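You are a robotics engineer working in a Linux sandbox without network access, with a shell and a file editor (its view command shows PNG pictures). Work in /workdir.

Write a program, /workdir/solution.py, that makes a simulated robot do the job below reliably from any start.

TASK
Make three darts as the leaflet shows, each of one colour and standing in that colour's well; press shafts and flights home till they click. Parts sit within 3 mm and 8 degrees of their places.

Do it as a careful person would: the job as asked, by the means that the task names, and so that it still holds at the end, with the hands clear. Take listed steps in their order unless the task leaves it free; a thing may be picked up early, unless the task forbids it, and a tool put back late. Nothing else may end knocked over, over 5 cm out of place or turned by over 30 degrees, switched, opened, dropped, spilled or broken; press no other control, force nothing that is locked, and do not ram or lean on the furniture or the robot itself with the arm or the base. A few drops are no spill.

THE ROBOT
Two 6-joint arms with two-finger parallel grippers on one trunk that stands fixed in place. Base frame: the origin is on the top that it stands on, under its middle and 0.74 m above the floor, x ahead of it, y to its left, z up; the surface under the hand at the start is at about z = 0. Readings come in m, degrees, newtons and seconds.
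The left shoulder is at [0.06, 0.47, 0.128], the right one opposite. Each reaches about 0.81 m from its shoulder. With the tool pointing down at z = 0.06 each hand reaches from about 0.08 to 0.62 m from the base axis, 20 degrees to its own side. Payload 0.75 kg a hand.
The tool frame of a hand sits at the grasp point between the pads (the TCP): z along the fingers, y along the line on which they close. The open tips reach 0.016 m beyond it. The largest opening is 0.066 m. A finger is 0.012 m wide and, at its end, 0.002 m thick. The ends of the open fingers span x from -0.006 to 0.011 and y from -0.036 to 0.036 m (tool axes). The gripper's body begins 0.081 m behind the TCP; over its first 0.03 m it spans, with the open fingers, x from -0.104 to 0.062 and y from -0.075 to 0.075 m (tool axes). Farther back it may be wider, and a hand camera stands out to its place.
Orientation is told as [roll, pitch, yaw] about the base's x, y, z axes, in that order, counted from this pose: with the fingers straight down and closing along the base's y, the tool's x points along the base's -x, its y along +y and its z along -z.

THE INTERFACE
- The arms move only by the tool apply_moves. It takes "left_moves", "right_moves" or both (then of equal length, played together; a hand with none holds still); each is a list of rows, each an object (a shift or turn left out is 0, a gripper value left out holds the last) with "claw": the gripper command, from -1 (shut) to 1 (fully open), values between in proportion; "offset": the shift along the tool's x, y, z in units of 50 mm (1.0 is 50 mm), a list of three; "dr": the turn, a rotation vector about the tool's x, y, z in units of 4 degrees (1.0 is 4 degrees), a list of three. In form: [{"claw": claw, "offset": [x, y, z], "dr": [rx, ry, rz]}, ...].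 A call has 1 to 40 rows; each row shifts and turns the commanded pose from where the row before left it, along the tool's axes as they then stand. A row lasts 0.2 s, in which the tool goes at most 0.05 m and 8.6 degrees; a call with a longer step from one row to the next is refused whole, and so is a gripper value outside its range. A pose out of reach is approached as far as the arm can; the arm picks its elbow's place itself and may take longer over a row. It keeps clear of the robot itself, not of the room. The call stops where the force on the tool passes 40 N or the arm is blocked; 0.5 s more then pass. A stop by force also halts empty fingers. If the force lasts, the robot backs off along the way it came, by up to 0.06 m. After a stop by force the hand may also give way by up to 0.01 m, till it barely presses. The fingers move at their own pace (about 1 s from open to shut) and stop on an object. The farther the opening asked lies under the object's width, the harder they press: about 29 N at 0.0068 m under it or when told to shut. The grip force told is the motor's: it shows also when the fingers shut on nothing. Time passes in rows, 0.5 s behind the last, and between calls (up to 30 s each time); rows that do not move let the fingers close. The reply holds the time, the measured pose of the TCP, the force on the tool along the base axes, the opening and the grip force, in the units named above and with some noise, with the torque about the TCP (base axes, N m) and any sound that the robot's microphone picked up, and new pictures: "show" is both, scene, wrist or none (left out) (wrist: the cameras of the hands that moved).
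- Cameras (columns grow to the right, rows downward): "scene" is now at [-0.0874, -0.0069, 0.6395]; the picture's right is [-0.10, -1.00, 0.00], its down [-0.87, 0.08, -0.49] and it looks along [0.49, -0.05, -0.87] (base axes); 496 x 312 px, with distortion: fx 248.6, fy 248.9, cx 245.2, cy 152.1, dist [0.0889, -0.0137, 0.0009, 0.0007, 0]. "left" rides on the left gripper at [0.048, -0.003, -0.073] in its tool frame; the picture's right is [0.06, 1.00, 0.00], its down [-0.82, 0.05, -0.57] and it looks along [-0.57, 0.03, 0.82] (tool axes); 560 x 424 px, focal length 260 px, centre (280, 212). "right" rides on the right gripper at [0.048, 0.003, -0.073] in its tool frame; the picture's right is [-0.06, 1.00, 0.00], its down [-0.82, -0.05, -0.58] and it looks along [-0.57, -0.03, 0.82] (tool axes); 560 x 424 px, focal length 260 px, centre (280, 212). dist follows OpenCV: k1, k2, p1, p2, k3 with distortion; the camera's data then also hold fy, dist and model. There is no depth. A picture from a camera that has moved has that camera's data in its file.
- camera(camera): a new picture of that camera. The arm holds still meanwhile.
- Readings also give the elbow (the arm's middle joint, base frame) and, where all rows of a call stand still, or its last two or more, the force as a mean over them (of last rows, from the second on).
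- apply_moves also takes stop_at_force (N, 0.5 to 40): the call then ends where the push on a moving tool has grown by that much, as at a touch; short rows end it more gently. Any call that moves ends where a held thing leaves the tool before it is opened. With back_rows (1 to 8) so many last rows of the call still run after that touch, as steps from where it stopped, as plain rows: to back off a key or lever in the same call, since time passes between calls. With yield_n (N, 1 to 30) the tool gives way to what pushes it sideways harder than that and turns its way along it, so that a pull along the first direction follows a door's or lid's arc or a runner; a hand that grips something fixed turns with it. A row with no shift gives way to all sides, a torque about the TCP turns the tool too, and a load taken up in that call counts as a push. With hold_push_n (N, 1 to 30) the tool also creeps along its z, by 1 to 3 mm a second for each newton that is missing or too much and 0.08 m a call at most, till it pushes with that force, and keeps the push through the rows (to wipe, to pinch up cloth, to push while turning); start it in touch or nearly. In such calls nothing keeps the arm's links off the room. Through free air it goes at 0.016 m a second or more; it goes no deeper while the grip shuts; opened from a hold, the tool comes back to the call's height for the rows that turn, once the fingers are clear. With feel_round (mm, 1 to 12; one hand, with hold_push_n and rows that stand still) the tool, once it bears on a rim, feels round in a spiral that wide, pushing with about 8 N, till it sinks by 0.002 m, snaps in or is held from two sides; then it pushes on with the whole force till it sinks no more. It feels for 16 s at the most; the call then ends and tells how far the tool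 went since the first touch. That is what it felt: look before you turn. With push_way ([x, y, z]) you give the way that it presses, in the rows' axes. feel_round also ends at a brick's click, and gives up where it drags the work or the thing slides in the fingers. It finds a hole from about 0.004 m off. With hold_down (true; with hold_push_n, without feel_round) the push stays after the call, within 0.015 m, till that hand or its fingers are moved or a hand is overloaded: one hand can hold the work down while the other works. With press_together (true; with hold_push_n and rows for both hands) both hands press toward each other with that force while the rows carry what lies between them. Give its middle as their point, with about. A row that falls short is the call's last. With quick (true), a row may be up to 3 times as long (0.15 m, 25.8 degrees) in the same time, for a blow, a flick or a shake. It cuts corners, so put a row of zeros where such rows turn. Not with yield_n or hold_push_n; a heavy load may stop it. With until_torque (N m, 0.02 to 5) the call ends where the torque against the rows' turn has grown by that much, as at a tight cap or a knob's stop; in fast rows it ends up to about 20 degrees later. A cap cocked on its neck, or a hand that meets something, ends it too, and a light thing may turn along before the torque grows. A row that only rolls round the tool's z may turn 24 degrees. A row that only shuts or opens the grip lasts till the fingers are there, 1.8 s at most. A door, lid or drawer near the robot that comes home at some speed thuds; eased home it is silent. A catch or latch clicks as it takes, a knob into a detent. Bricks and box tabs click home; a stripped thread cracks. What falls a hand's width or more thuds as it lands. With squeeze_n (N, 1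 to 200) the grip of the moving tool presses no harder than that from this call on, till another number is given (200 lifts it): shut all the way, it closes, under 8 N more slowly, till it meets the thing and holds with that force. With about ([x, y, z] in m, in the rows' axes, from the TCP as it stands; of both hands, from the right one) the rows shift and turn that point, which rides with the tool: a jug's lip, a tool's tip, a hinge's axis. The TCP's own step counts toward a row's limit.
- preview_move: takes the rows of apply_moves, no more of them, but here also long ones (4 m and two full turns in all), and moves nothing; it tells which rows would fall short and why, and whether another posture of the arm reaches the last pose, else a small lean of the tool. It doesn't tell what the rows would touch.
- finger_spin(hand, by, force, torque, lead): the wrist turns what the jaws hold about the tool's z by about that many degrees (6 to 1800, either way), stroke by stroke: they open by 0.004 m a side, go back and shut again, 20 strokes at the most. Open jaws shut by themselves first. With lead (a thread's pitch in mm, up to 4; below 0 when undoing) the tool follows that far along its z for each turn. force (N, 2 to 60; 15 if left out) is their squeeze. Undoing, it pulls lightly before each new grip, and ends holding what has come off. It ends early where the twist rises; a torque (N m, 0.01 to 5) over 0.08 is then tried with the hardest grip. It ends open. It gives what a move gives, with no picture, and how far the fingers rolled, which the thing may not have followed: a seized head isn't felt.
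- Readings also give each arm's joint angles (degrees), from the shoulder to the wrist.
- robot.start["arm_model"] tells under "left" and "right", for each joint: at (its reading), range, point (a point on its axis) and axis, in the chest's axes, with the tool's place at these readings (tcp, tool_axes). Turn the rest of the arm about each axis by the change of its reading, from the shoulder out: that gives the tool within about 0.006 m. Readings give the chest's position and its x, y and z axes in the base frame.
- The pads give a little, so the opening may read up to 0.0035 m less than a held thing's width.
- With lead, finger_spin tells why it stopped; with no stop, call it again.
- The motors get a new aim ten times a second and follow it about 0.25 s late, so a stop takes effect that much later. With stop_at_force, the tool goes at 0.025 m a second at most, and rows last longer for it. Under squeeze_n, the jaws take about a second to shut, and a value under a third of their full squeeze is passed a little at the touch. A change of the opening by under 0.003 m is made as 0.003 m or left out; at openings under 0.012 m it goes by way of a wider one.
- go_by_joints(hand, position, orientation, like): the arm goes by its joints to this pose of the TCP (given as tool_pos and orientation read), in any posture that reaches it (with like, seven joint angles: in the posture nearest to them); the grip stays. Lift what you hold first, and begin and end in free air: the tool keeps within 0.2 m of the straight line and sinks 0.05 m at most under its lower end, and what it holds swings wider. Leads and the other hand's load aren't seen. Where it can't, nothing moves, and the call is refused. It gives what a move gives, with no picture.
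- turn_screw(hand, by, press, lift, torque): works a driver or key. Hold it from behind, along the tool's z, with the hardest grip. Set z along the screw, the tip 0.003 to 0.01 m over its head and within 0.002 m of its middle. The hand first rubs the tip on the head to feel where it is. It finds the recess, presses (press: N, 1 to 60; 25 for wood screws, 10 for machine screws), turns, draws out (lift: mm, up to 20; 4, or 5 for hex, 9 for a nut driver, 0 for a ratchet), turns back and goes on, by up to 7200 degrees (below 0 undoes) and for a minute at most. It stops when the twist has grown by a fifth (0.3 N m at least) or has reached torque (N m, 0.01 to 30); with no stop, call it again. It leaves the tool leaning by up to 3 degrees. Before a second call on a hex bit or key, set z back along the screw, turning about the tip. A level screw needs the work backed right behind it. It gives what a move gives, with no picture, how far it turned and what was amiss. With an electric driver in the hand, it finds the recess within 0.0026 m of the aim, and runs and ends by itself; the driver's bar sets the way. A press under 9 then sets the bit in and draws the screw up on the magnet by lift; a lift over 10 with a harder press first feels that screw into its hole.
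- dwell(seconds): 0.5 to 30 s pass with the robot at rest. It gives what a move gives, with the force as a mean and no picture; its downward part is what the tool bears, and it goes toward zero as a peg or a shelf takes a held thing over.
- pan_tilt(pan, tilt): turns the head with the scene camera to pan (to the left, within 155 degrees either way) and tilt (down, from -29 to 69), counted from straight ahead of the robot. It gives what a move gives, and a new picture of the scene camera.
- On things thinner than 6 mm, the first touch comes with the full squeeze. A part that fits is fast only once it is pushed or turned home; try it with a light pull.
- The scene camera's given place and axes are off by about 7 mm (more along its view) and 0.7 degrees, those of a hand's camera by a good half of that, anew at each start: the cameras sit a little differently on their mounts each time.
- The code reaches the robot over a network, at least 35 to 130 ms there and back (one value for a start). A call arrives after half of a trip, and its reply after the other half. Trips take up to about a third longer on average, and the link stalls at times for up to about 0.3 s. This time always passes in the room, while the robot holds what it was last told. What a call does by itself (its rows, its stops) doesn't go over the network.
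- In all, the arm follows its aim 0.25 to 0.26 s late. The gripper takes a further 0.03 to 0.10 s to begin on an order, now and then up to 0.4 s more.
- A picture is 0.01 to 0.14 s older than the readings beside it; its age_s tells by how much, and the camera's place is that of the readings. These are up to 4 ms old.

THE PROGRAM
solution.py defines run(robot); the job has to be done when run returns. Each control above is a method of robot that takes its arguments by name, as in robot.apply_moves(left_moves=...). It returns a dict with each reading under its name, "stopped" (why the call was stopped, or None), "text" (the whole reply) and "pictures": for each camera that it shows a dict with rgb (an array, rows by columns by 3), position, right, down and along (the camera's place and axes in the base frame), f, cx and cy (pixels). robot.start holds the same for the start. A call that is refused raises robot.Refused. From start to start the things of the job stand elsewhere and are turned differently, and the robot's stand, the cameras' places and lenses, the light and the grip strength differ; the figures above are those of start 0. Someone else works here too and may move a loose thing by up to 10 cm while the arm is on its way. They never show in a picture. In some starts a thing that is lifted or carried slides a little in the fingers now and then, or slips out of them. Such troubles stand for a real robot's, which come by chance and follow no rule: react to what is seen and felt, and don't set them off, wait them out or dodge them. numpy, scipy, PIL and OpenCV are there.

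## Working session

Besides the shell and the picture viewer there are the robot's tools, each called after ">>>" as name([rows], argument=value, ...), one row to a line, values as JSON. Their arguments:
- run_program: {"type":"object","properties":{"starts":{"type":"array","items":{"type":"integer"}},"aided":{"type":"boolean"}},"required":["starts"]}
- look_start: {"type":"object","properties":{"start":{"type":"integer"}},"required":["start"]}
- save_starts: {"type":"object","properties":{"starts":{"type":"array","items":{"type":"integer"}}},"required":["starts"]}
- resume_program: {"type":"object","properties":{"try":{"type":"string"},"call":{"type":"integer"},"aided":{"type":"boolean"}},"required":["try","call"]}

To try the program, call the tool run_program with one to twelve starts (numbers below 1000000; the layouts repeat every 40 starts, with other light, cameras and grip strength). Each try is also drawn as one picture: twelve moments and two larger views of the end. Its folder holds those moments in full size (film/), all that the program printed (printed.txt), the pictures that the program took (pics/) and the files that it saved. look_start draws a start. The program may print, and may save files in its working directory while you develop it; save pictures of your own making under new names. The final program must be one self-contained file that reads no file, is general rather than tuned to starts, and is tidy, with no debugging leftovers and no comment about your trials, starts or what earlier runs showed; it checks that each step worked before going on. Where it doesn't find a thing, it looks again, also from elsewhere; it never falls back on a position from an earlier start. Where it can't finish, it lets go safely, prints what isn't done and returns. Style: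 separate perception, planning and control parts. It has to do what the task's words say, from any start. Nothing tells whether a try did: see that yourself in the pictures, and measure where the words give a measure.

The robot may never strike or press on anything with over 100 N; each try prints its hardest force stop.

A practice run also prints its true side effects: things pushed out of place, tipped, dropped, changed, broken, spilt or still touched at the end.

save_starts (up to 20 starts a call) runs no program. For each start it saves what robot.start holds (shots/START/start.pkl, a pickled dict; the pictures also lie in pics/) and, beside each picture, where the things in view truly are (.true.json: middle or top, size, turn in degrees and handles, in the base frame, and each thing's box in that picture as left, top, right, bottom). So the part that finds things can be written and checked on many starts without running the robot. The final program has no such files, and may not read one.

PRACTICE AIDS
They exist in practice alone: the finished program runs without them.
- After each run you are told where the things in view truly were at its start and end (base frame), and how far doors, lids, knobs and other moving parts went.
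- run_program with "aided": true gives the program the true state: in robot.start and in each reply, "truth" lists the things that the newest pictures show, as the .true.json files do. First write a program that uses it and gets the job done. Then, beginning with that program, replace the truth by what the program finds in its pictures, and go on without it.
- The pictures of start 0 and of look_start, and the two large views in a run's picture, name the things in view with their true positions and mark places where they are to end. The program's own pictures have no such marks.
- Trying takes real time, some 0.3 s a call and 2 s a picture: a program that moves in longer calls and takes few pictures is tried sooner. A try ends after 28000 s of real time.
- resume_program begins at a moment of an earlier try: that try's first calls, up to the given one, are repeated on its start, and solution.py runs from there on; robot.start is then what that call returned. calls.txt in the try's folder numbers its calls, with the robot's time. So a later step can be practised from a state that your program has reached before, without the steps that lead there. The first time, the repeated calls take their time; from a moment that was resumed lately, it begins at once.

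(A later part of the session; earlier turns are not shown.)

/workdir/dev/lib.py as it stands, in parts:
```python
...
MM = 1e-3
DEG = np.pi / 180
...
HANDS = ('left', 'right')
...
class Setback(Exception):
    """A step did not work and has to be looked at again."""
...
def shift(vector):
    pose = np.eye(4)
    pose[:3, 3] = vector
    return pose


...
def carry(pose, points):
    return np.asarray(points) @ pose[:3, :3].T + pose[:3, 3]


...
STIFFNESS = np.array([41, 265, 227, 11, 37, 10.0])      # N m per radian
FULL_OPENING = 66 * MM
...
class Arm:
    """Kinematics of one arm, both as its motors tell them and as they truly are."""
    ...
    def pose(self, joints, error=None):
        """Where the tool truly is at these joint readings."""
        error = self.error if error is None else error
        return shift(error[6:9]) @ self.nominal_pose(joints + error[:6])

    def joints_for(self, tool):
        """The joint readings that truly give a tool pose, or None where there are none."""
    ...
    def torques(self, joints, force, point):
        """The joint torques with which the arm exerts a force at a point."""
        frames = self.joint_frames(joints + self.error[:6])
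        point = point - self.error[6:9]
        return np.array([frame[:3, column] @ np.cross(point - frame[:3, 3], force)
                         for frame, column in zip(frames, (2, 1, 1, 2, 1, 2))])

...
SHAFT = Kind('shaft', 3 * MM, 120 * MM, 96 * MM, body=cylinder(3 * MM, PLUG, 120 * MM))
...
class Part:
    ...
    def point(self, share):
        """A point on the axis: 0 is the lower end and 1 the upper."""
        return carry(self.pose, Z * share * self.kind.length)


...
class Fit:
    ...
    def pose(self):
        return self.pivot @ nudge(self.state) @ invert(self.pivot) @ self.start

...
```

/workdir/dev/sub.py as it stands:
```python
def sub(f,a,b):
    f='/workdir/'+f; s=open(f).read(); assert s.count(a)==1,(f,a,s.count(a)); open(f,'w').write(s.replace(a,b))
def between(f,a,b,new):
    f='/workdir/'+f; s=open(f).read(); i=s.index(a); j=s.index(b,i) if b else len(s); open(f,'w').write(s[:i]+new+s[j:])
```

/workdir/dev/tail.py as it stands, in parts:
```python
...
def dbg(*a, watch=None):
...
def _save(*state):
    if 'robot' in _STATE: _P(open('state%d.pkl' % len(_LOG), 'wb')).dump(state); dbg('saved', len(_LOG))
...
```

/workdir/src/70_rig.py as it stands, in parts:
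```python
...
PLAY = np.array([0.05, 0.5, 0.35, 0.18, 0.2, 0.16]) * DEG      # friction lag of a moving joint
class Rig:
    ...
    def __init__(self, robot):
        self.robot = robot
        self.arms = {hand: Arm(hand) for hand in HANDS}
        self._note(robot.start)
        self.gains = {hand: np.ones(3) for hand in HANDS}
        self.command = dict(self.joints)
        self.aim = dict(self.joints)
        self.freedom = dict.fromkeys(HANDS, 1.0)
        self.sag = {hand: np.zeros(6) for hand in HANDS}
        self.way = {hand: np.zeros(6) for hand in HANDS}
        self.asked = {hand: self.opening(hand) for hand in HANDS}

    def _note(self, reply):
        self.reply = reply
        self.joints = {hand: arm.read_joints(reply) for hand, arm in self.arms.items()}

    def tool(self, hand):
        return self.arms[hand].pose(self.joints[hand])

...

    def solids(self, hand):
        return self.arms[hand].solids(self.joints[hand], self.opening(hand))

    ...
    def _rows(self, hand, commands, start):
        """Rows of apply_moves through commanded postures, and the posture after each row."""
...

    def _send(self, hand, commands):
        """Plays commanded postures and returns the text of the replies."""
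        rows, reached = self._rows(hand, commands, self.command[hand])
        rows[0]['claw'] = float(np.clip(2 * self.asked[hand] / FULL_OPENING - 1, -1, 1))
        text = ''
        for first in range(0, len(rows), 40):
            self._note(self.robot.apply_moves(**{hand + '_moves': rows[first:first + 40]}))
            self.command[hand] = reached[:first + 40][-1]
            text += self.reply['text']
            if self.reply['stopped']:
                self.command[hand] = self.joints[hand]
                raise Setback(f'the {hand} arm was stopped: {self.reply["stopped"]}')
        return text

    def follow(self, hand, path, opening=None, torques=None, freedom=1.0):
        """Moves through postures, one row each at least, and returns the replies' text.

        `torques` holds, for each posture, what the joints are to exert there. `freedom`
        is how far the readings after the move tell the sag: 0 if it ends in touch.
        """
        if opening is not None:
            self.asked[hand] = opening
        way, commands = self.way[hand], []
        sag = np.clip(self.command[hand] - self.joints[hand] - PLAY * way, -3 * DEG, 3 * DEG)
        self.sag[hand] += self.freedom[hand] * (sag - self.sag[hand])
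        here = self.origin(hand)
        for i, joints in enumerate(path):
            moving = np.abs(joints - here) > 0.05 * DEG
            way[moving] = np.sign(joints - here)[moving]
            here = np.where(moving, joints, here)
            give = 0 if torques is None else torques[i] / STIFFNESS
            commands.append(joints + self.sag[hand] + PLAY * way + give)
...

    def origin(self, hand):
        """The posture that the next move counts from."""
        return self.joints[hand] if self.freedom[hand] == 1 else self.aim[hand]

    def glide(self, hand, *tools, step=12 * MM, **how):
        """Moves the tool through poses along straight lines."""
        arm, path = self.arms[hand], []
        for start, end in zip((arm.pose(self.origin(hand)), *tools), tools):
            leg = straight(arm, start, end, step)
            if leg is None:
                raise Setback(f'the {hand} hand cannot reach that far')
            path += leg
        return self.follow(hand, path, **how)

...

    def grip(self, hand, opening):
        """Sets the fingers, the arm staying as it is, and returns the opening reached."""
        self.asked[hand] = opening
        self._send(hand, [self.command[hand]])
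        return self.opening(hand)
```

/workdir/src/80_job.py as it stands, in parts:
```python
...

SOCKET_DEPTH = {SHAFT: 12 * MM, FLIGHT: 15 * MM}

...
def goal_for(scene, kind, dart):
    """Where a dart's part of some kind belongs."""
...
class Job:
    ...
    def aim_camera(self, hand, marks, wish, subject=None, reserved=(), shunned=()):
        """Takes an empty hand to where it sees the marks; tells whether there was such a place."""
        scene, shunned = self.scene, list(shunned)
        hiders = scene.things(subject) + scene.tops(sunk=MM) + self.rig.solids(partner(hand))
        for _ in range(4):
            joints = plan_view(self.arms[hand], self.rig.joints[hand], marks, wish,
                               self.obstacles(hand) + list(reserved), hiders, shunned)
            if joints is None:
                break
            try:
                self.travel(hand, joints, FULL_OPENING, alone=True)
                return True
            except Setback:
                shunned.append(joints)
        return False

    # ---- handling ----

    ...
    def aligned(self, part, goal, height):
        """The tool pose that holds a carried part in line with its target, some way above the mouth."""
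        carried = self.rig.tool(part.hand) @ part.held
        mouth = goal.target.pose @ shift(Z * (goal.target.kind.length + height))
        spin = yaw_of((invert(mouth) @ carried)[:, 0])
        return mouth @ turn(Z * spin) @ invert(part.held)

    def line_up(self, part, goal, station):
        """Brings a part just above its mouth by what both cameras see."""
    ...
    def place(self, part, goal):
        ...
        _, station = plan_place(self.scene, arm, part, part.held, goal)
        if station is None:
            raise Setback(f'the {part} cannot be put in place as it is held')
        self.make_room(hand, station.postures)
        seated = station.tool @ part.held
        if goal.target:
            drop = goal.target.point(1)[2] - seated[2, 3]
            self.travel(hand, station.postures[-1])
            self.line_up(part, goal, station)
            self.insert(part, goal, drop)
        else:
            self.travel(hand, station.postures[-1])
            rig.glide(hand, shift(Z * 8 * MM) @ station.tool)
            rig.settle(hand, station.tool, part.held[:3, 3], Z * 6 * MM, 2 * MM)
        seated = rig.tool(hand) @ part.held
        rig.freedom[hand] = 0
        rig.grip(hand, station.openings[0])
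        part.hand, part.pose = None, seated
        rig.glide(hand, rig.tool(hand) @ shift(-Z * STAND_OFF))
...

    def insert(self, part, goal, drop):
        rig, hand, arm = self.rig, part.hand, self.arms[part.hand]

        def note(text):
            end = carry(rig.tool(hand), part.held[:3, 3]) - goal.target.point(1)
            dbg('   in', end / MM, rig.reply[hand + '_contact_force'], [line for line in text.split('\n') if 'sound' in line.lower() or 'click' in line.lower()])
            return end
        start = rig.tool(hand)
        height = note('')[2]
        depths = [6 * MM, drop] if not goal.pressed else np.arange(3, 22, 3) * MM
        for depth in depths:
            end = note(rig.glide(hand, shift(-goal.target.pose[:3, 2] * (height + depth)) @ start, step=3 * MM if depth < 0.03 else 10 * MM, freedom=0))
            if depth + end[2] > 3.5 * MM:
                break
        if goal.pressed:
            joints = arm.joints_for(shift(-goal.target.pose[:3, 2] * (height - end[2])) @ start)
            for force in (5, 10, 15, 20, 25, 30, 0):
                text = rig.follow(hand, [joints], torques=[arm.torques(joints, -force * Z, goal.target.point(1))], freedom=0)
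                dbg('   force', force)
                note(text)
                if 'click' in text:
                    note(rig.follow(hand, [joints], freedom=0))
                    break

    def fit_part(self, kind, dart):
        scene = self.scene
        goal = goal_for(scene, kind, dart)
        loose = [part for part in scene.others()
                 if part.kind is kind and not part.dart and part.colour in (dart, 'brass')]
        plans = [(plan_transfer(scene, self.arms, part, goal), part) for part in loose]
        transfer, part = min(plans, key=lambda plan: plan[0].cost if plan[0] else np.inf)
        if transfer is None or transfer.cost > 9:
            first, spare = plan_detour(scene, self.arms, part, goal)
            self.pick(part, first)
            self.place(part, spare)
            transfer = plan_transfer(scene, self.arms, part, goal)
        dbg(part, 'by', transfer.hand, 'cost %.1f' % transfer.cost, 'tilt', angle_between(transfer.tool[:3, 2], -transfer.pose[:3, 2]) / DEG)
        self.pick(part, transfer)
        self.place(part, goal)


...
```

```bash
cd /workdir && cat src/50_parts.py src/60_routes.py
```

```text
# =============================================================================
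# Perception: the parts
# =============================================================================

@dataclass(eq=False)
class Fit:
    """A pose of a part that is being fitted to pictures.

    The pose may differ from `start` by a twist about `pivot` of the size `spread`.
    For a part in a hand, both are given in that hand's tool frame.
    """
    part: Part
    start: np.ndarray
    pivot: np.ndarray
    spread: np.ndarray
    hand: str = None
    state: np.ndarray = field(default_factory=lambda: np.zeros(6))
    outline: Counter = field(default_factory=Counter)       # per view: how much of it should show
    matched: Counter = field(default_factory=Counter)       # per view: how much of it does show

    def carrier(self, view):
        return view.tools[self.hand] if self.hand else np.eye(4)

    def pose(self):
        return self.pivot @ nudge(self.state) @ invert(self.pivot) @ self.start

    def solid(self, view):
        return self.part.kind.solid.at(self.carrier(view) @ self.pose())

    def adopt(self):
        """Gives the part the fitted pose."""
        if self.hand:
            self.part.held = self.pose()
        else:
            self.part.pose, self.part.views = self.pose(), [view for view, _ in self.matched.most_common(5)]

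    def support(self, views=None):
        """The share of the visible outline that the pictures bear out."""
        views = views or list(self.outline)
        return sum(self.matched[view] for view in views) / (sum(self.outline[view] for view in views) + 2)


def resting_fit(part, pose, slack=4 * MM):
    """A fit for a part that stands or lies on something."""
    axis = pose[:3, 2]
    if abs(axis[2]) > 0.8:
        lean = (0.7 if part.kind is WELL or part.kind.holes and not part.dart else 3) * DEG
        spin = 15 * DEG if part.kind is FLIGHT else 1e-6
        return Fit(part, pose, shift(pose[:3, 3]), np.array([slack, slack, MM, lean, lean, spin]))
    pivot = shift(carry(pose, Z * part.kind.length / 2)) @ turn(Z * yaw_of(axis))
    rise, roll, pitch = (3, 12, 6) if part.kind is FLIGHT else (0.7, 1e-6, 2)
    return Fit(part, pose, pivot, np.array([slack, slack, rise * MM, roll * DEG, pitch * DEG, 15 * DEG]))


def part_edges(view, part, pose, reach, hiders, alike):
    """Edges of a part's outline, and of the mouths of its holes that face the camera."""
    found = [find_edges(view, part.kind.painted.at(pose), part.colour, reach, hiders=hiders, alike=alike)]
    for end, mouth in part.kind.mouths.items():
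        if unit(view.eye - carry(pose, mouth.centre)) @ pose[:3, 2] * (2 * end - 1) > 0.4:
            found.append(find_edges(view, mouth.at(pose), 'bright', min(reach, 3), hollow=True, hiders=hiders))
    return [edges for edges in found if edges]


def refine(fits, views, scene, reaches=(5, 3, 2, 2), wobble=0.5 * MM):
    """Fits poses jointly to the edges in the views, and returns their states' covariance.

    Each view may be shifted by about `wobble` and may show things a little too wide,
    and each part may be a little thicker than its model.
    """
    fitted = [fit.part for fit in fits]
    still = [(part.colour, part.solid()) for part in scene.others() if part not in fitted]
    rings = [(colour, scene.well(colour).solid()) for colour in COLOURS]
    tops = scene.tops(sunk=MM)
    middle = fits[0].solid(views[-1]).centre
    wobbles = [0.25 + wobble * view.focal / np.linalg.norm(middle - view.eye) for view in views]
    spread = np.concatenate([fit.spread for fit in fits] + [(size, size, 0.3) for size in wobbles]
                            + [[0.15 * MM] * len(fits)])
    state = np.zeros(len(spread))
    poses = 6 * len(fits)
    state[:poses] = np.concatenate([fit.state for fit in fits])
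    covariance = np.diag(spread ** 2)
    for reach in reaches:
        sightings = []
        for (j, view), (i, fit) in itertools.product(enumerate(views), enumerate(fits)):
            around = still + [(other.part.colour, other.solid(view)) for other in fits if other is not fit]
            hiders = scene.fixtures + [solid for _, solid in around]
            if fit.part.kind is not WELL:
                hiders, around = hiders + tops, around + rings
            for edges in part_edges(view, fit.part, fit.carrier(view) @ fit.pose(), reach + wobbles[j], hiders,
                                    [solid for colour, solid in around if colour == fit.part.colour]):
                rows = np.zeros((len(edges.weights), len(spread)))
                pivot = fit.carrier(view) @ fit.pivot @ shift(fit.state[:3])
                rows[:, 6 * i:6 * i + 6] = edges.rows @ twist_map(pivot)
                rows[:, poses + 3 * j:poses + 3 * j + 3] = np.c_[edges.normals, np.ones(len(rows))]
                rows[:, i - len(fits)] = edges.swelling
                sightings.append((fit, view, edges, rows, edges.offsets - rows[:, poses:] @ state[poses:]))
        for fit in fits:
            fit.outline, fit.matched = Counter(), Counter()
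        if not sightings:
            break
        step, covariance = robust_step(
            np.vstack([rows for *_, rows, _ in sightings]),
            np.concatenate([offsets for *_, offsets in sightings]),
            np.concatenate([edges.weights * edges.found for _, _, edges, _, _ in sightings]),
            state, spread, reach / 4)
        state += step
        for i, fit in enumerate(fits):
            fit.state = state[6 * i:6 * i + 6].copy()
        for fit, view, edges, rows, offsets in sightings:
            fit.outline[view] += edges.weights.sum()
            fit.matched[view] += edges.weights @ (edges.found & (np.abs(offsets - rows @ step) < 1.2))
    return covariance[:poses, :poses]


def silhouette(view, solid, corner, shape):
    """The pixels that a solid covers in a window of the picture."""
    mask = np.zeros(shape, np.uint8)
    for corners in solid.pieces():
        pixels = np.clip(view.project(corners)[0] - corner, -2000, 2000)
        cv2.fillConvexPoly(mask, cv2.convexHull((pixels * 8).round().astype(np.int32)), 1, shift=3)
    return mask.astype(bool)


def resting_turns(kind):
    """The ways in which a kind of part may be turned when it rests on a level top."""
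    yaws = np.arange(0, 360 if kind in (NOSE, FLIGHT) else 180, 5 if kind is SHAFT else 15) * DEG
    if kind is FLIGHT:
        turns = [turn(Y * 85 * DEG) @ turn(Z * roll * DEG) for roll in (0, 30, 60, 90)]
    else:
        turns = [turn(Y * 90 * DEG)]
    return [turn(Z * yaw) @ lying for yaw in yaws for lying in turns] + [np.eye(4)] * (kind in (NOSE, COLLAR))


def poses_for_blob(view, blob, kind, scene):
    """Resting poses of a kind of part that would look like a blob: standing, and the likeliest lying."""
    corner = blob.min(0) - 25
    patch = np.zeros(np.ptp(blob, axis=0)[::-1] + 51, bool)
    patch[tuple((blob - corner).T[::-1])] = True
    rated = []
    for turned in resting_turns(kind):
        solid = kind.solid.at(turned)
        middle = carry(turned, Z * kind.length * (0.44 if kind is FLIGHT else 0.5))
        for floor in (0.0, BOARD_TOP, STAND_TOP):
            place = view.at_height(blob.mean(0), floor + middle[2] - solid.points[:, 2].min())
            if any(scene.floor(place + aside * 6 * MM) == floor for aside in (X, Y, -X, -Y)):
                covered = silhouette(view, solid.at(shift(place - middle)), corner, patch.shape)
                rated.append(((covered & patch).sum() / (covered | patch).sum(), floor,
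                              shift(place - middle) @ turned))
    chosen = []
    for overlap, floor, pose in sorted(rated, key=lambda entry: (entry[2][2, 2] < 0.9, -entry[0])):
        if overlap > 0.3 and all(floor != other_floor or np.abs(pose - other)[:3, :3].max() > 0.6
                                 for other_floor, other in chosen):
            chosen.append((floor, pose))
    return [pose for _, pose in chosen[:4]]


def is_explained(view, blob, colour, scene):
    """Whether a blob shows something known, or something beyond the working area."""
    points = np.array([view.at_height(pixel, -MM) for pixel in blob[::len(blob) // 12]])
    known = [scene.leaflet] + [part.solid() for part in scene.others() if part.colour == colour]
    if colour in COLOURS:
        known.append(RING.at(scene.stand @ shift(WELL_PLACES[colour])))
    covered = np.any([solid.blocks(view.eye, points, 2 * MM) for solid in known + TRUNK + view.hands], axis=0)
    outside = (np.abs(points[:, :2] - (0.3, 0)) > (0.42, 0.64)).any(1)
    size = np.ptp(blob, axis=0).max() / view.focal * np.linalg.norm(points.mean(0) - view.eye)
    return (covered | outside).mean() > 0.6 or not 6 * MM < size < 0.2


def hole_evidence(part, pose, views, scene):
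    """How well the pictures agree that the part's ends are dark just where it has holes."""
    kind, evidence = part.kind, 0.0
    hiders = scene.things(part) + scene.tops(sunk=MM)
    for view, end in itertools.product(views, (0, 1) if kind.holes else ()):
        face = pose @ shift(Z * end * kind.length)
        points = carry(face, np.vstack([circle(1.2 * MM, 0, 8), circle(0.75 * kind.radius, 0, 8)]))
        sight = view.eye - face[:3, 3]
        size = view.focal * kind.radius * (2 * end - 1) * (face[:3, 2] @ sight) / (sight @ sight)
        pixels = view.project(points)[0]
        if size > 2.5 and view.frames(pixels).all() and not any(
                solid.blocks(view.eye, points).any() for solid in hiders + view.hands):
            middle, rim = np.log(view.sample(pixels.reshape(2, 8, 2)).mean(2) + 6)
            darkness = np.clip(np.median(rim) - middle.mean() - 0.15, -0.15, 0.15)
            evidence += min(size, 10) * darkness * (1 if end in kind.holes else -1)
    return evidence


def rating(fit, scene):
    return (sum(fit.matched.values()) * fit.support()
            + 8 * hole_evidence(fit.part, fit.pose(), list(fit.outline), scene))


def is_convincing(fit):
    """Whether two views, or one near one, show most of a fitted outline."""
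    good = [fit.matched[view] for view in fit.outline if fit.support([view]) > 0.5]
    return fit.support() > 0.5 and (len(good) > 1 or sum(good) > 14)


def find_parts(scene, views):
    """Looks in the views for the parts whose places are not known."""
    def accept(fits, source=None):
        for fit in fits:
            if source:
                refine([fit], [source], scene, (4, 3))
            if not source or fit.support() > 0.35:
                refine([fit], views, scene)
        best = max(fits, key=lambda fit: rating(fit, scene), default=None)
        if best and is_convincing(best):
            best.adopt()

    for part in scene.missing():
        if part.kind is SHAFT:
            accept([resting_fit(part, scene.boards[0] @ shift(hole), 1.5 * MM) for hole in RACK_HOLES])
    for colour in (*COLOURS, 'brass'):
        blobs = [(view, blob) for view in views for blob in view.blobs(colour)
                 if view.frames(blob, 1).all()]
        for view, blob in sorted(blobs, key=lambda entry: -len(entry[1])):
            missing = {part.kind: part for part in scene.missing() if part.colour == colour}
            if missing and not is_explained(view, blob, colour, scene):
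                accept([resting_fit(part, pose) for part in missing.values()
                        for pose in poses_for_blob(view, blob, part.kind, scene)], view)


def confirm(part, views, scene):
    """Refines a resting part's pose by new views: True if they show it there, False if not, else None."""
    fit = resting_fit(part, part.pose)
    refine([fit], views, scene)
    if sum(fit.outline.values()) < 8:
        return None
    if fit.support() < 0.4:
        return False
    refine([fit], part.views + views, scene, (3, 2))
    if fit.support(views) < 0.4:
        return False
    fit.adopt()
    return True


def held_fit(part, slide=0.0, swing=0.0):
    """A fit for a carried part, which may have slid along its axis and swung between the pads."""
    pivot = shift(carry(part.held, Z * (part.kind.lowest_grip + 6 * MM)) * (1, 0, 1))
    start = pivot @ turn(Y * swing) @ invert(pivot) @ part.held @ shift(Z * slide)
    spread = np.array([2 * MM, 0.3 * MM, 2 * MM, 0.7 * DEG, 4 * DEG, 0.7 * DEG])
    if part.kind is FLIGHT:
        pivot[:3, :3] = start[:3, :3] @ turn(Z * (yaw_of(start[1, :2]) - 90 * DEG))[:3, :3]
        spread[5] = 10 * DEG
    return Fit(part, start, pivot, spread, part.hand)


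def measure_held(part, views, scene):
    """Updates how a part sits in the fingers, and tells whether the views show it there."""
    fits = []
    for slide, swing in sorted(itertools.product((0, 6, -6), (0, 7, -7, 16, -16, 28, -28)), key=np.linalg.norm):
        fits.append(held_fit(part, slide * MM, swing * DEG))
        refine(fits[-1:], views, scene, (7, 4, 3, 2))
        if fits[-1].support() > 0.7:
            break
    best = max(fits, key=lambda fit: sum(fit.matched.values()) * fit.support())
    if best.support() > 0.45:
        best.adopt()
    return best.support() > 0.45


class Alignment:
    """A carried part and what it is to enter, fitted together to all the views taken of them."""

    def __init__(self, part, target, scene):
        self.part, self.target, self.scene = part, target, scene
        self.fits = [held_fit(part), resting_fit(target, target.pose, 1.2 * MM)]
        self.views = []

    def add(self, views):
        """Updates both poses, and returns the covariance of the level offset between end and mouth."""
        self.views += views
        covariance = refine(self.fits, self.views, self.scene, wobble=MM)
        for fit in self.fits:
            dbg('    support', fit.part, fit.support(views), [round(v) for v in fit.outline.values()], fit.state[:3] / MM, fit.state[3:] / DEG)
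            if fit.support(views) < 0.3:
                raise Setback(f'the {fit.part} is not seen where it should be')
            fit.adopt()
        tool = views[-1].tools[self.part.hand]
        rows = [np.c_[np.eye(3), np.cross(np.eye(3), point).T] @ twist_map(pivot) for point, pivot in (
            (carry(tool, self.part.held[:3, 3]), tool @ self.fits[0].pivot),
            (self.target.point(1), self.fits[1].pivot))]
        offset = np.c_[rows[0], -rows[1]][:2]
        return offset @ covariance @ offset.T


# =============================================================================
# Planning: ways through free space
# =============================================================================

ROUTE_MARGIN = 22 * MM


def least_gap(solids, obstacles, enough):
    for solid, obstacle in itertools.product(solids, obstacles):
        enough = solid.gap(obstacle, enough)
        if enough < 0:
            break
    return enough


def stride(arm, start, end):
    """Roughly how far the fastest point of the hand goes between two postures."""
    change = np.abs(end - start)
    move = twist_of(invert(arm.pose(start)) @ arm.pose(end))
    return max(np.linalg.norm(move[:3]), 0.3 * np.linalg.norm(move[3:]),
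               0.4 * change[:3].max(), 0.25 * change[3:].max())


def straight(arm, start, end, step):
    """Joint angles along a straight line between two tool poses, or None if it leaves the reach."""
    move = twist_of(invert(start) @ end)
    count = int(max(np.linalg.norm(move[:3]), 0.2 * np.linalg.norm(move[3:])) / step) + 1
    path = [arm.joints_for(start @ nudge(move * (i + 1) / count)) for i in range(count)]
    return None if any(joints is None for joints in path) else path


def strain(joints):
    """How awkward a posture is: stretched, near the wrist's dead point or near a joint's limit."""
    degrees = joints / DEG
    excess = ((55 - degrees[2]) / 25, (degrees[2] - 145) / 20, (35 - degrees[4]) / 15,
              (degrees[4] - 105) / 14, (abs(degrees[5]) - 130) / 35, (abs(degrees[3]) - 20) / 70)
    return sum(max(0.0, share) ** 2 for share in excess)


def home_joints(arm):
    """A raised posture over the arm's own side of the table."""
    return np.array([-22 * arm.side, -10, 94, 0, 92, 0]) * DEG


def plan_route(arm, start, end, opening, obstacles, load=None):
    """Postures that lead from start to end clear of the obstacles, or None.

    `load` is a solid in the tool's frame. Next to its ends the route need not be
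    clearer than the ends themselves are.
    """
    def room(joints):
        solids = arm.solids(joints, opening) + ([load.at(arm.pose(joints))] if load else [])
        return least_gap(solids, obstacles, ROUTE_MARGIN)

    ends = [(joints, min(room(joints), ROUTE_MARGIN) * 0.8 - 2 * MM) for joints in (start, end)]
    checked = {}

    def clear(a, b):
        key = (a.tobytes(), b.tobytes())
        if key not in checked:
            between = np.linspace(a, b, int(stride(arm, a, b) / (18 * MM)) + 2)
            checked[key] = all(
                room(joints) >= min(ROUTE_MARGIN, *(gap + 0.12 * stride(arm, joints, near)
                                                    for near, gap in ends))
                for joints in itertools.chain(between[2::4], between[::4], between[1::2]))
        return checked[key]

    def escapes(joints):
        tool = arm.pose(joints)
        inward = unit((arm.shoulder - tool[:3, 3]) * (1, 1, 0))
        moves = [Z * 0.04, Z * 0.09, Z * 0.16, inward * 0.06 + Z * 0.05, inward * 0.08 + Z * 0.12,
                 -tool[:3, 2] * 0.06, -tool[:3, 2] * 0.12, -X * 0.06 + Z * 0.03]
        found = [arm.joints_for(shift(move) @ tool) for move in moves]
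        return [[]] + [[posture] for posture in found if posture is not None]

    if clear(start, end):
        return [end]
    middle = (start + end) / 2
    overhead = [np.r_[middle[0], np.array(lift) * DEG, 0, middle[4:]] for lift in ((-4, 88), (-4, 65))]
    middles = [[], [home_joints(arm)]] + [[posture] for posture in overhead]
    routes = [[start] + a + b + c + [end]
              for a, b, c in itertools.product(escapes(start), middles, escapes(end))]
    routes.sort(key=lambda route: sum(stride(arm, a, b) + 0.04 for a, b in zip(route, route[1:])))
    for route in routes:
        legs = sorted(zip(route, route[1:]), key=lambda leg: np.abs(leg[1] - leg[0]).sum())
        if all(clear(a, b) for a, b in legs):
            return route[1:]
    return None


def survey_joints(arm):
    """Raised postures that show the whole side of the table and turn every joint widely."""
    postures = ((-62, 6, 89, -4, 105, -82), (-7, 13, 86, -43, 108, -111), (-19, -9, 113, -43, 102, 11),
                (-16, 15, 83, -39, 93, 96), (-11, -3, 98, -4, 95, 79), (-30, -2, 93, 6, 97, 81),
                (-59, -4, 99, 30, 85, 58), (-39, -2, 106, 49, 88, 124), (-25, 2, 96, 29, 91, 63))
    return np.array(postures) * (arm.side, 1, 1, arm.side, 1, arm.side) * DEG
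```

```bash
cd /workdir && cat dev/tail.py dev/build.sh dev/sub.py dev/tr.sh dev/rerun.py dev/zoom.py; cat tmp/cap.py; dev/tr.sh 023 | tail -80
```

```text
# ---------------- development only ----------------
import pickle, time, traceback
np.set_printoptions(precision=1, suppress=True, linewidth=200)
_LOG = []; _TILES = []; _STATE = {}; _OUT = []
def dbg(*a, watch=None):
    r = _LOG[-1][2] if _LOG else {}
    _OUT.append('%4d %5.1f ' % (len(_LOG), _STATE.get('clock', 0)) + ' '.join('%.2f' % x if isinstance(x, float) else str(x) for x in a))
    if watch:
        part, target, views = watch
        if r.get('truth'):
            errs = []
            for p in (part, target):
                if p is None or not (p.hand or p.pose is not None): continue
                c = carry(views[-1].tools[p.hand] @ p.held if p.hand else p.pose, Z * p.kind.length / 2)
                if p.kind is WELL:
                    T = [carry(flat_pose(*t['centre'][:2], (t['yaw'] + 90) * DEG), WELL_PLACES[p.colour] + Z * STAND_TOP) for t in r['truth'] if t['name'] == 'dart stand']; tilt = [0]
                else:
                    T = [np.array(t['centre']) for t in r['truth'] if p.kind.name in t['name'] and p.colour in t['name']]; tilt = [t.get('tilt') for t in r['truth'] if p.kind.name in t['name'] and p.colour in t['name']]
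                if T: i = np.argmin([np.linalg.norm(c - t) for t in T]); errs.append((c - T[i]) / MM); _OUT[-1] += ' | err %s t%s' % (errs[-1], tilt[i])
            if len(errs) == 2: _OUT[-1] += ' REL %s' % (errs[0] - errs[1])
        for v in views:
            sol = [p.kind.solid.at(v.tools[p.hand] @ p.held if p.hand else p.pose) for p in (part, target) if p is not None and (p.hand or p.pose is not None)]
            c = v.project(target.point(1) if target is not None and target.pose is not None else sol[0].centre)[0]; R, S = 55, 2
            c = np.clip(c, (R, R - 20), v.size - R)
            M = np.array([[S, 0, (R - c[0]) * S], [0, S, (R - c[1]) * S]])
            t = cv2.warpAffine(v.image[..., ::-1], M, (2 * R * S, 2 * R * S), flags=cv2.INTER_CUBIC)
            for so in sol:
                for q in v.project(visible_outline(v, so)[0])[0]:
                    x, y = (M @ np.r_[q, 1]).round().astype(int)
                    if 0 <= x < 2 * R * S and 0 <= y < 2 * R * S: t[y, x] = 255
            cv2.putText(t, '%d %s' % (len(_LOG), v.hand[0]), (2, 14), 0, 0.5, (0, 255, 255), 1); _TILES.append(t)
class _Proxy:
    def __init__(self, robot): self._r = robot; self.start = robot.start; self.Refused = robot.Refused
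    def __getattr__(self, name):
        f = getattr(self._r, name)
        def call(**k):
            r = f(**k); _LOG.append((name, k, r)); _STATE['clock'] = r.get('clock', _STATE.get('clock', 0)) or 0
            return r
        return call
class _P(pickle.Pickler):
    def persistent_id(self, o):
        if isinstance(o, type) and globals().get(o.__name__) is o: return o.__name__
        if isinstance(o, Kind): return o.name.upper()
        if isinstance(o, _Proxy): return 'robot'
class _U(pickle.Unpickler):
    def persistent_load(self, n): return _STATE['robot'] if n == 'robot' else globals()[n]
def _save(*state):
    if 'robot' in _STATE: _P(open('state%d.pkl' % len(_LOG), 'wb')).dump(state); dbg('saved', len(_LOG))
def _load(tag, n):
    import glob
    return _U(open(glob.glob('/workdir/runs/*%s*/state%d.pkl' % (tag, n))[0], 'rb')).load()
_run = run
def run(robot):
    t = time.process_time()
    _STATE['robot'] = _Proxy(robot)
    try: _run(_STATE['robot'])
    except BaseException: _OUT.append(traceback.format_exc()); print(traceback.format_exc()[-600:])
    _OUT.append('cpu %.0f s, clock %.0f' % (time.process_time() - t, _STATE['clock']))
    open('trace.txt', 'w').write('\n'.join(_OUT) + '\n')
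    pickle.dump((robot.start, _LOG), open('log.pkl', 'wb'))
    for k in range(0, len(_TILES), 48):
        T = _TILES[k:k + 48]; T += [T[0] * 0] * (-len(T) % 8)
        cv2.imwrite('tiles%d.png' % (k // 48), np.vstack([np.hstack(T[i:i + 8]) for i in range(0, len(T), 8)]))
#!/bin/bash
# builds dev/lib.py from the sources; with an argument also solution.py (optionally with an extra tail file)
cd /workdir; cat src/*.py > dev/lib.py
if [ "$1" = "sol" ]; then cat dev/lib.py $2 > solution.py; fi
def sub(f,a,b):
    f='/workdir/'+f; s=open(f).read(); assert s.count(a)==1,(f,a,s.count(a)); open(f,'w').write(s.replace(a,b))
def between(f,a,b,new):
    f='/workdir/'+f; s=open(f).read(); i=s.index(a); j=s.index(b,i) if b else len(s); open(f,'w').write(s[:i]+new+s[j:])
#!/bin/bash
# shows the trace of the newest run (or the given one), lines a..b
d=$(ls -d /workdir/runs/*${1}* | tail -1); grep -v '^  File\|^    [a-z~]\|^ *~\|^$' $d/trace.txt | sed -n "${2:-1},${3:-400}p"
# replays a run with the present sources (only valid while the motions stay the same) and prints matching trace lines
import sys,glob,subprocess
sys.path.insert(0,'/workdir/dev')
from replay import *
d=sorted(glob.glob('/workdir/runs/*%s*'%sys.argv[1]))[-1]
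src=open(d+'/solution.py').read().split('# ---------------- development only')[0] if len(sys.argv)>3 and sys.argv[3]=='own' else open('/workdir/dev/lib.py').read()
open('/workdir/tmp/cur.py','w').write(src+open('/workdir/dev/tail.py').read())
m,job=replay(d,module('/workdir/tmp/cur.py'))
import re
for l in m._OUT:
    if re.search(sys.argv[2],l): print(l[:200])
# usage: zoom.py run radius scale cols call:hand[:x,y,z mm | :px,py] ...   (crops of logged pictures)
import sys,pickle,glob,cv2,numpy as np
sys.path.insert(0,'/workdir/dev')
d=sorted(glob.glob('/workdir/runs/*%s*'%sys.argv[1]))[-1]; R=int(sys.argv[2]); S=int(sys.argv[3]); cols=int(sys.argv[4])
start,log=pickle.load(open(d+'/log.pkl','rb')); T=[]
for a in sys.argv[5:]:
    n,h,*c=a.split(':'); h={'l':'left','r':'right'}[h]; p=log[int(n)-1][2]['pictures'][h]; im=p['rgb'][...,::-1]
    if not c: T.append(cv2.resize(im,(2*R*S,2*R*S*424//560))); T[-1]=np.vstack([T[-1],np.zeros((2*R*S-T[-1].shape[0],2*R*S,3),np.uint8)]); continue
    c=np.array(c[0].split(','),float)
    if len(c)==3:
        v=c/1000-np.array(p['position']); c=np.array([p['cx'],p['cy']])+p['f']*np.array([v@p['right'],v@p['down']])/(v@p['along'])
    M=np.array([[S,0,(R-c[0])*S],[0,S,(R-c[1])*S]],float); t=cv2.warpAffine(np.ascontiguousarray(im),M,(2*R*S,2*R*S),flags=cv2.INTER_CUBIC)
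    cv2.putText(t,'%s %s %d,%d'%(n,h[0],*c),(2,14),0,0.5,(0,255,255),1); T.append(t)
T+=[T[0]*0]*(-len(T)%cols); cv2.imwrite('/workdir/tmp/a.png',np.vstack([np.hstack(T[i:i+cols]) for i in range(0,len(T),cols)]))

def capture(job, part, goal, offsets, depth, wiggle=2*MM):
    rig, hand = job.rig, part.hand; arm = job.arms[hand]
    def end(): return (carry(rig.tool(hand), part.held[:3, 3]) - goal.target.point(1)) / MM
    base = job.aligned(part, goal, 0)
    for off in offsets:
        n = len(_OUT); t = shift(np.r_[off, 0] * MM) @ base
        rig.settle(hand, shift(Z * 3 * MM) @ t, part.held[:3, 3], Z * 8 * MM, np.array([0.6, 0.6, 2]) * MM); del _OUT[n:]
        a = end(); text = rig.glide(hand, shift(-Z * depth) @ t, step=2.5 * MM, freedom=0); b = end(); f = rig.reply[hand + '_contact_force']; c = None
        if b[2] > -depth / MM + 3 and wiggle:
            text += rig.glide(hand, *[shift(p - Z * depth) @ t for p in list(circle(wiggle, 0, 8)) + [0 * Z]], freedom=0); c = end()
        dbg(off, 'from', a, 'to', b, f, 'wig', c, 'click' in text)
        rig.glide(hand, shift(Z * 8 * MM) @ t, freedom=0)
_ins = Job.insert
def _insert(self, part, goal, drop):
    _save(self, part, goal, drop)
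    if part.kind is NOSE: return _ins(self, part, goal, drop)
    capture(self, part, goal, [(s * d, 0) for s in (1, -1) for d in (0.8, 1.6, 2.4)] + [(0, s * d) for s in (1, -1) for d in (0.8, 1.6, 2.4)], 5 * MM, 0)
    self.line_up(part, goal, _STATE['station'])
    _ins(self, part, goal, drop)
    _STATE['n'] = _STATE.get('n', 0) + 1
    Job.insert = _ins
Job.insert = _insert
_lu = Job.line_up
def _line_up(self, part, goal, station): _STATE['station'] = station; _lu(self, part, goal, station)
Job.line_up = _line_up
_fp = Job.fit_part
def _fit_part(self, kind, dart): _save(self); _fp(self, kind, dart)
Job.fit_part = _fit_part
 276 417.2    settle [ 0.8 -1.6  0.6]
 277 419.0    settle [-0.5 -0.6 -1.3]
 278 420.8    settle [-0.8  0.1 -2.6]
 279 422.6    settle [ 0.2 -0.7 -2.1]
 280 423.4     support blue shaft 0.96 [56, 70, 45, 73] [ 0.3 -0.  -0.2] [-0.1  0.1  0. ]
 280 423.4     support blue nose 0.82 [11, 14, 6, 11] [ 0.1 -0.4  0.2] [ 0.6 -0.8  0. ]
 280 423.4   line up [ 0.1 -0.8  2.1] lean 0.7 sd [0.2 0.3] | err [-0.1 -1.4 -0.7] t1 | err [-0.4 -1.6 -1.8] t0 REL [0.3 0.2 1.1]
 280 423.4    in [ 0.1 -0.8  2.1] [3.6, -6.0, 2.0] []
 281 424.8    in [-0.2 -0.3 -4.4] [3.8, -6.9, 3.3] []
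 282 425.8    in [ 0.  -0.8 -6.4] [3.1, -5.5, 3.4] []
 283 426.8    in [ -0.2  -0.2 -10.4] [2.2, -7.0, 2.8] []
 284 427.6    in [ -0.   -0.6 -11.6] [4.1, -8.0, 6.2] []
 285 428.6    in [  0.8  -2.1 -12. ] [5.0, -9.6, 7.8] []
 286 429.6    in [  1.6  -3.6 -12. ] [3.5, -7.9, 10.2] []
 287 430.5    force 5
 287 430.5    in [ -0.9   1.  -12. ] [0.7, -2.9, 1.4] []
 288 431.2    force 10
 288 431.2    in [ -1.9   3.4 -11.8] [1.6, -1.6, 3.6] []
 289 432.1    force 15
 289 432.1    in [ -2.7   4.8 -11.9] [1.2, -0.3, 6.5] []
 290 432.9    force 20
 290 432.9    in [ -3.4   5.5 -12. ] [2.6, -4.5, 14.9] []
 291 433.7    force 25
 291 433.7    in [ -4.5   6.5 -13.3] [1.8, -1.3, 18.0] []
 292 434.5    force 30
 292 434.5    in [ -6.4  10.5 -16.6] [1.9, 0.5, 19.2] []
 293 435.5    force 0
 293 435.5    in [ -2.5   4.9 -13.8] [0.9, -0.3, -3.3] []
 296 439.0   placed 0.97 [-0.1 -0.9 -1.6] [ 0.4 -0.4  0. ] top [298.9  -4.1 154.4] | err [ 0.2 -2.  -1.6] t0 | err [ 0.6 -1.6 -1.8] t0 REL [-0.4 -0.4  0.2]
 296 439.0 saved 296
 296 439.0 red shaft by left cost 0.3 tilt 0.00
 297 439.0   travel left 2 [ -41.3   13.4   84.4    2.    82.9 -102.7]
 299 444.5   pick correction [ 0.2  0.1 -0.5] [ 0. -0. -0.]
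 301 447.7    settle [ 0.6 -0.6 -0.5]
 302 448.9   grip 4.60 24.00
 304 450.3   travel left 2 [-60.3  19.1  72.3   1.2  87.3  34.5]
 306 455.4   travel right 2 [  40.9   60.3   35.7   57.9   89.8 -150.4]
 308 465.5     support red shaft 0.93 [28, 72] [ 0.6  0.  -0.1] [-0.1 -0.   0. ]
 308 465.5     support red nose 0.93 [9, 17] [-0.2 -0.3  0.2] [ 1.  -0.4  0. ]
 308 465.5   line up [ 4.8 -1.8 31. ] lean 1.2 sd [0.2 0.3] | err [ 0.1 -1.1 -1.5] t2 | err [-0.2 -1.7 -2.4] t0 REL [0.2 0.6 0.9]
 309 467.5    settle [-0.2  0.3  0.1]
 310 468.3     support red shaft 0.98 [28, 71, 19, 77] [ 0.7  0.1 -0.2] [-0.1  0.   0. ]
 310 468.3     support red nose 0.88 [9, 17, 4, 16] [-0.1 -0.4  0.1] [ 0.9 -0.2  0. ]
 310 468.3   line up [-0.4  0.5  4.1] lean 0.3 sd [0.2 0.2] | err [-0.6 -1.8 -1.5] t1 | err [-0.1 -1.7 -2.5] t0 REL [-0.6 -0.1  1.1]
 310 468.3    in [-0.4  0.5  4.1] [0.0, -1.5, 3.1] []
 311 469.6    in [-0.2  0.4 -3.2] [4.5, -8.0, 3.1] []
 312 470.6    in [-0.2 -0.1 -5.2] [0.7, -1.5, 3.5] []
 313 471.6    in [-0.2 -0.4 -9. ] [0.3, -1.6, 4.4] []
 314 472.6    in [ -0.1  -0.2 -11.3] [1.4, -1.8, 6.2] []
 315 473.6    in [  1.   -2.4 -11.9] [1.7, -3.9, 12.2] []
 316 474.4    in [  1.6  -4.1 -11.7] [2.7, -5.4, 15.4] []
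 317 475.3    force 5
 317 475.3    in [ -1.2  -0.6 -11.9] [-0.2, -1.3, 2.6] []
 318 476.1    force 10
 318 476.1    in [ -1.2  -0.2 -11.9] [3.0, -6.1, 8.0] []
 319 476.9    force 15
 319 476.9    in [ -1.9   0.9 -12. ] [3.4, -6.5, 13.1] []
 320 477.7    force 20
 320 477.7    in [ -2.2   2.4 -13.1] [4.0, -5.8, 17.1] []
 321 478.5    force 25
 321 478.5    in [ -1.9   3.7 -13.3] [1.5, -1.1, 19.3] []
 322 479.3    force 30
 322 479.3    in [ -3.1   6.4 -16.9] [2.4, -3.1, 19.7] []
 323 480.1    force 0
 323 480.1    in [ -0.5   4.4 -15.9] [-0.8, 2.3, -4.5] []
 326 483.3   placed 0.99 [-0.6 -1.2 -1.6] [ 1.7  0.3 -0. ] top [289.1  70.3 153.8] | err [-0.7 -2.  -2.2] t0 | err [-0.1 -1.7 -2.5] t0 REL [-0.6 -0.3  0.4]
 326 483.3 saved 326
 326 483.3 brass collar by right cost 2.2 tilt 34.00
 327 483.3   travel left 1 [-22. -10.  94.   0.  92.   0.]
 329 492.7   travel right 3 [ 74.5  23.4  96.9 -16.9  88.9 -24.8]
 331 499.0   pick correction [-0.  -0.3  0.5] [-0.4 -0.4 -0. ]
 333 502.0    settle [ 0.1 -1.   0.2]
 334 503.2   grip 13.70 24.10
 336 504.4   travel right 2 [ 46.8  34.4  50.2  28.1 110.9  63.7]
 338 509.2   travel left 1 [-36.7  24.2  76.4 -46.2  95.2  40.8]
 340 513.6     support brass collar 0.58 [28, 3] [ 0.8 -0.  -1.1] [0.  3.2 0. ]
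 340 513.6     support green shaft 0.00 [62] [0. 0. 0.] [0. 0. 0.]
Traceback (most recent call last):
<run_path>.Setback: the green shaft is not seen where it should be
cpu 31 s, clock 514
```

```bash
cd /workdir && cat > tmp/e.py <<'EOF'
from sub import *
# rig: sounds and pushing
sub('src/70_rig.py', """        self.arms = {hand: Arm(hand) for hand in HANDS}
        self._note(robot.start)""", """        self.arms = {hand: Arm(hand) for hand in HANDS}
        self.clicks = 0
        self._note(robot.start)""")
sub('src/70_rig.py', """        self.reply = reply
""", """        self.reply = reply
        self.clicks += any(sound in str(reply.get('heard')) for sound in ('snap', 'click'))
""")
sub('src/70_rig.py', """    def solids(self, hand):""", """    def lift_force(self, hand):
        \"\"\"How hard something pushes the hand up, the joints' friction included.\"\"\"
        return self.reply[hand + '_contact_force'][2]

    def solids(self, hand):""")
between('src/70_rig.py', "    def _send(self", "    def origin(", '''    def _send(self, hand, commands):
        """Plays commanded postures."""
        rows, reached = self._rows(hand, commands, self.command[hand])
        rows[0]['claw'] = float(np.clip(2 * self.asked[hand] / FULL_OPENING - 1, -1, 1))
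        for first in range(0, len(rows), 40):
            self._note(self.robot.apply_moves(**{hand + '_moves': rows[first:first + 40]}))
            self.command[hand] = reached[:first + 40][-1]
            if self.reply['stopped']:
                self.command[hand] = self.joints[hand]
                raise Setback(f'the {hand} arm was stopped: {self.reply["stopped"]}')

    def follow(self, hand, path, opening=None, freedom=1.0):
        """Moves through postures, one row each at least.

        `freedom` is how far the readings after the move tell the sag: 0 if it may end in touch.
        """
        if opening is not None:
            self.asked[hand] = opening
        way, commands = self.way[hand], []
        sag = np.clip(self.command[hand] - self.joints[hand] - PLAY * way, -3 * DEG, 3 * DEG)
        self.sag[hand] += self.freedom[hand] * (sag - self.sag[hand])
        here = self.origin(hand)
        for joints in path:
            moving = np.abs(joints - here) > 0.05 * DEG
            way[moving] = np.sign(joints - here)[moving]
            here = np.where(moving, joints, here)
            commands.append(joints + self.sag[hand] + PLAY * way)
        self.aim[hand], self.freedom[hand] = path[-1], freedom
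        self._send(hand, commands)

''')
sub('src/70_rig.py', "        return self.follow(hand, path, **how)", "        self.follow(hand, path, **how)")
sub('src/70_rig.py', """    def grip(self, hand, opening):""", '''    def push(self, hand, tool, force):
        """Exerts that much more force, and draws the tool back to the pose that it is to keep meanwhile.

        Only the shoulder and the elbow give way under load; the wrist is held by its friction.
        """
        arm, joints = self.arms[hand], self.joints[hand]
        kept = arm.joints_for(tool)
        give = arm.torques(joints, force, tool[:3, 3]) / STIFFNESS * (1, 1, 1, 0, 0, 0)
        self.freedom[hand] = 0
        self._send(hand, [self.command[hand] + give + (0 if kept is None else 0.7 * (kept - joints))])

    def relax(self, hand):
        """Takes all push off, the hand staying where it is."""
        self.aim[hand], self.freedom[hand] = self.joints[hand], 0
        self.way[hand][:] = 0
        self._send(hand, [self.joints[hand] + self.sag[hand]])

    def grip(self, hand, opening):''')
sub('src/80_job.py', "{SHAFT: 12 * MM,", "{SHAFT: 14 * MM,")
sub('src/80_job.py', """            self.line_up(part, goal, station)
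            self.insert(part, goal, drop)
""", """            for _ in range(4):
                self.line_up(part, goal, station)
                _save(self, part, goal, drop)
                if self.lower(part, goal, drop):
                    break
                rig.relax(hand)
                rig.glide(hand, shift(Z * 12 * MM) @ rig.tool(hand))
            else:
                raise Setback(f'the {part} does not go in')
            if goal.pressed:
                self.press(part, goal)
            rig.relax(hand)
""")
between('src/80_job.py', "    def insert(self", "    def fit_part(", '''    def depth(self, part, goal):
        """How far a carried part's lower end is below the mouth."""
        end = carry(self.rig.tool(part.hand), part.held[:3, 3])
        dbg('   in', (end - goal.target.point(1)) / MM, self.rig.reply[part.hand + '_contact_force'], self.rig.reply.get('heard'))
        return (goal.target.point(1) - end) @ goal.target.pose[:3, 2]

    def lower(self, part, goal, drop):
        """Lowers a lined-up part until it is home or meets resistance; tells whether it went in."""
        rig, hand, axis = self.rig, part.hand, goal.target.pose[:3, 2]
        start, free = rig.tool(hand), rig.lift_force(hand)
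        first = depth = self.depth(part, goal)
        aim = MM
        while aim < drop + 6 * MM and (depth < drop - 2 * MM or goal.pressed):
            aim += np.clip(min(depth, (drop - depth) / 2), 3 * MM, 20 * MM)
            rig.glide(hand, shift(-axis * (aim - first)) @ start, step=max(2.5 * MM, depth / 5), freedom=0)
            depth = self.depth(part, goal)
            if rig.lift_force(hand) > free + (3.5 if depth > drop - 5 * MM else 6) or aim > depth + 7 * MM:
                break
        return depth > (5 * MM if goal.pressed else drop - 4 * MM)

    def press(self, part, goal):
        """Pushes a part along its axis, ever harder, and tells whether it clicked."""
        rig, hand, axis = self.rig, part.hand, goal.target.pose[:3, 2]
        line, clicks = self.aligned(part, goal, 0), rig.clicks
        first = depth = self.depth(part, goal)
        for _ in range(10):
            rig.push(hand, shift(-axis * depth) @ line, -3 * axis)
            depth = self.depth(part, goal)
            astray = np.linalg.norm((shift(axis * depth) @ rig.tool(hand) - line)[:3, 3])
            if rig.clicks > clicks or depth > goal.depth + 5 * MM or astray > 7 * MM:
                break
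        return rig.clicks > clicks

''')
sub('src/80_job.py', """        scene = self.scene
        goal = goal_for(scene, kind, dart)""", """        scene = self.scene
        _save(self)
        goal = goal_for(scene, kind, dart)""")
EOF
PYTHONPATH=dev python tmp/e.py && dev/build.sh sol dev/tail.py && python -c "import solution" && echo ok
```

```text
ok
```

>>> run_program(starts=[7], aided=true)

```text
start 7: the program ran to its end; ended at 540 s after 364 calls; force stops 0; side effects: dt flight green is still touched; picture: runs/024_start7/film.png
truly, at the start (base frame, m): dart stand middle [0.299, -0.002, 0.016], turned -82.0 degrees; red dart nose middle [0.211, 0.289, 0.023], turned 94.0 degrees; brass collar middle [0.412, 0.097, 0.006], turned -40.0 degrees; blue dart nose middle [0.383, 0.361, 0.023], turned 157.0 degrees; green dart nose middle [0.199, 0.013, 0.014], turned 62.0 degrees; brass collar middle [0.272, -0.396, 0.007], turned 4.0 degrees; red dart shaft middle [0.379, 0.195, 0.071], turned -91.0 degrees; red dart flight middle [0.208, -0.278, 0.023], turned -28.0 degrees; blue dart shaft middle [0.381, 0.324, 0.071], turned -91.0 degrees; blue dart flight middle [0.419, -0.145, 0.014], turned 46.0 degrees; green dart shaft middle [0.38, 0.259, 0.071], turned -91.0 degrees; green dart flight middle [0.354, -0.325, 0.023], turned -76.0 degrees; shaft board middle [0.32, 0.261, 0.017], turned -91.0 degrees; flight board middle [0.312, -0.271, 0.011], turned -91.0 degrees; dart leaflet middle [0.562, -0.009, 0.133], turned -91.0 degrees
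truly, at the end (base frame, m): dart stand middle [0.299, -0.002, 0.016], turned -82.0 degrees; brass collar middle [0.315, -0.063, 0.068], turned -19.0 degrees; green dart nose middle [0.315, -0.061, 0.048], turned 66.0 degrees; brass collar middle [0.289, 0.072, 0.056], turned -143.0 degrees; red dart shaft middle [0.289, 0.073, 0.096], turned 114.0 degrees; red dart flight middle [0.208, -0.278, 0.023], turned -28.0 degrees; blue dart shaft middle [0.299, -0.002, 0.096], turned 159.0 degrees; blue dart flight middle [0.419, -0.145, 0.014], turned 46.0 degrees; green dart shaft middle [0.313, -0.068, 0.108], turned -10.0 degrees; green dart flight middle [0.313, -0.073, 0.185], turned 130.0 degrees; flight board middle [0.312, -0.271, 0.011], turned -91.0 degrees; dart leaflet middle [0.562, -0.009, 0.133], turned -91.0 degrees; shaft board middle [0.319, 0.261, 0.017], turned -91.0 degrees
dart)
    ~~~~~~~~~~~~^^^^^^^^^^^^
  File "solution.py", line 1838, in fit_part
    self.place(part, goal)
    ~~~~~~~~~~^^^^^^^^^^^^
  File "solution.py", line 1760, in place
    self.line_up(part, goal, station)
    ~~~~~~~~~~~~^^^^^^^^^^^^^^^^^^^^^
  File "solution.py", line 1734, in line_up
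    variances, directions = np.linalg.eigh(alignment.add(views))
                                           ~~~~~~~~~~~~~^^^^^^^
  File "solution.py", line 1072, in add
    raise Setback(f'the {fit.part} is not seen where it should be')
<run_path>.Setback: the green shaft is not seen where it should be
```

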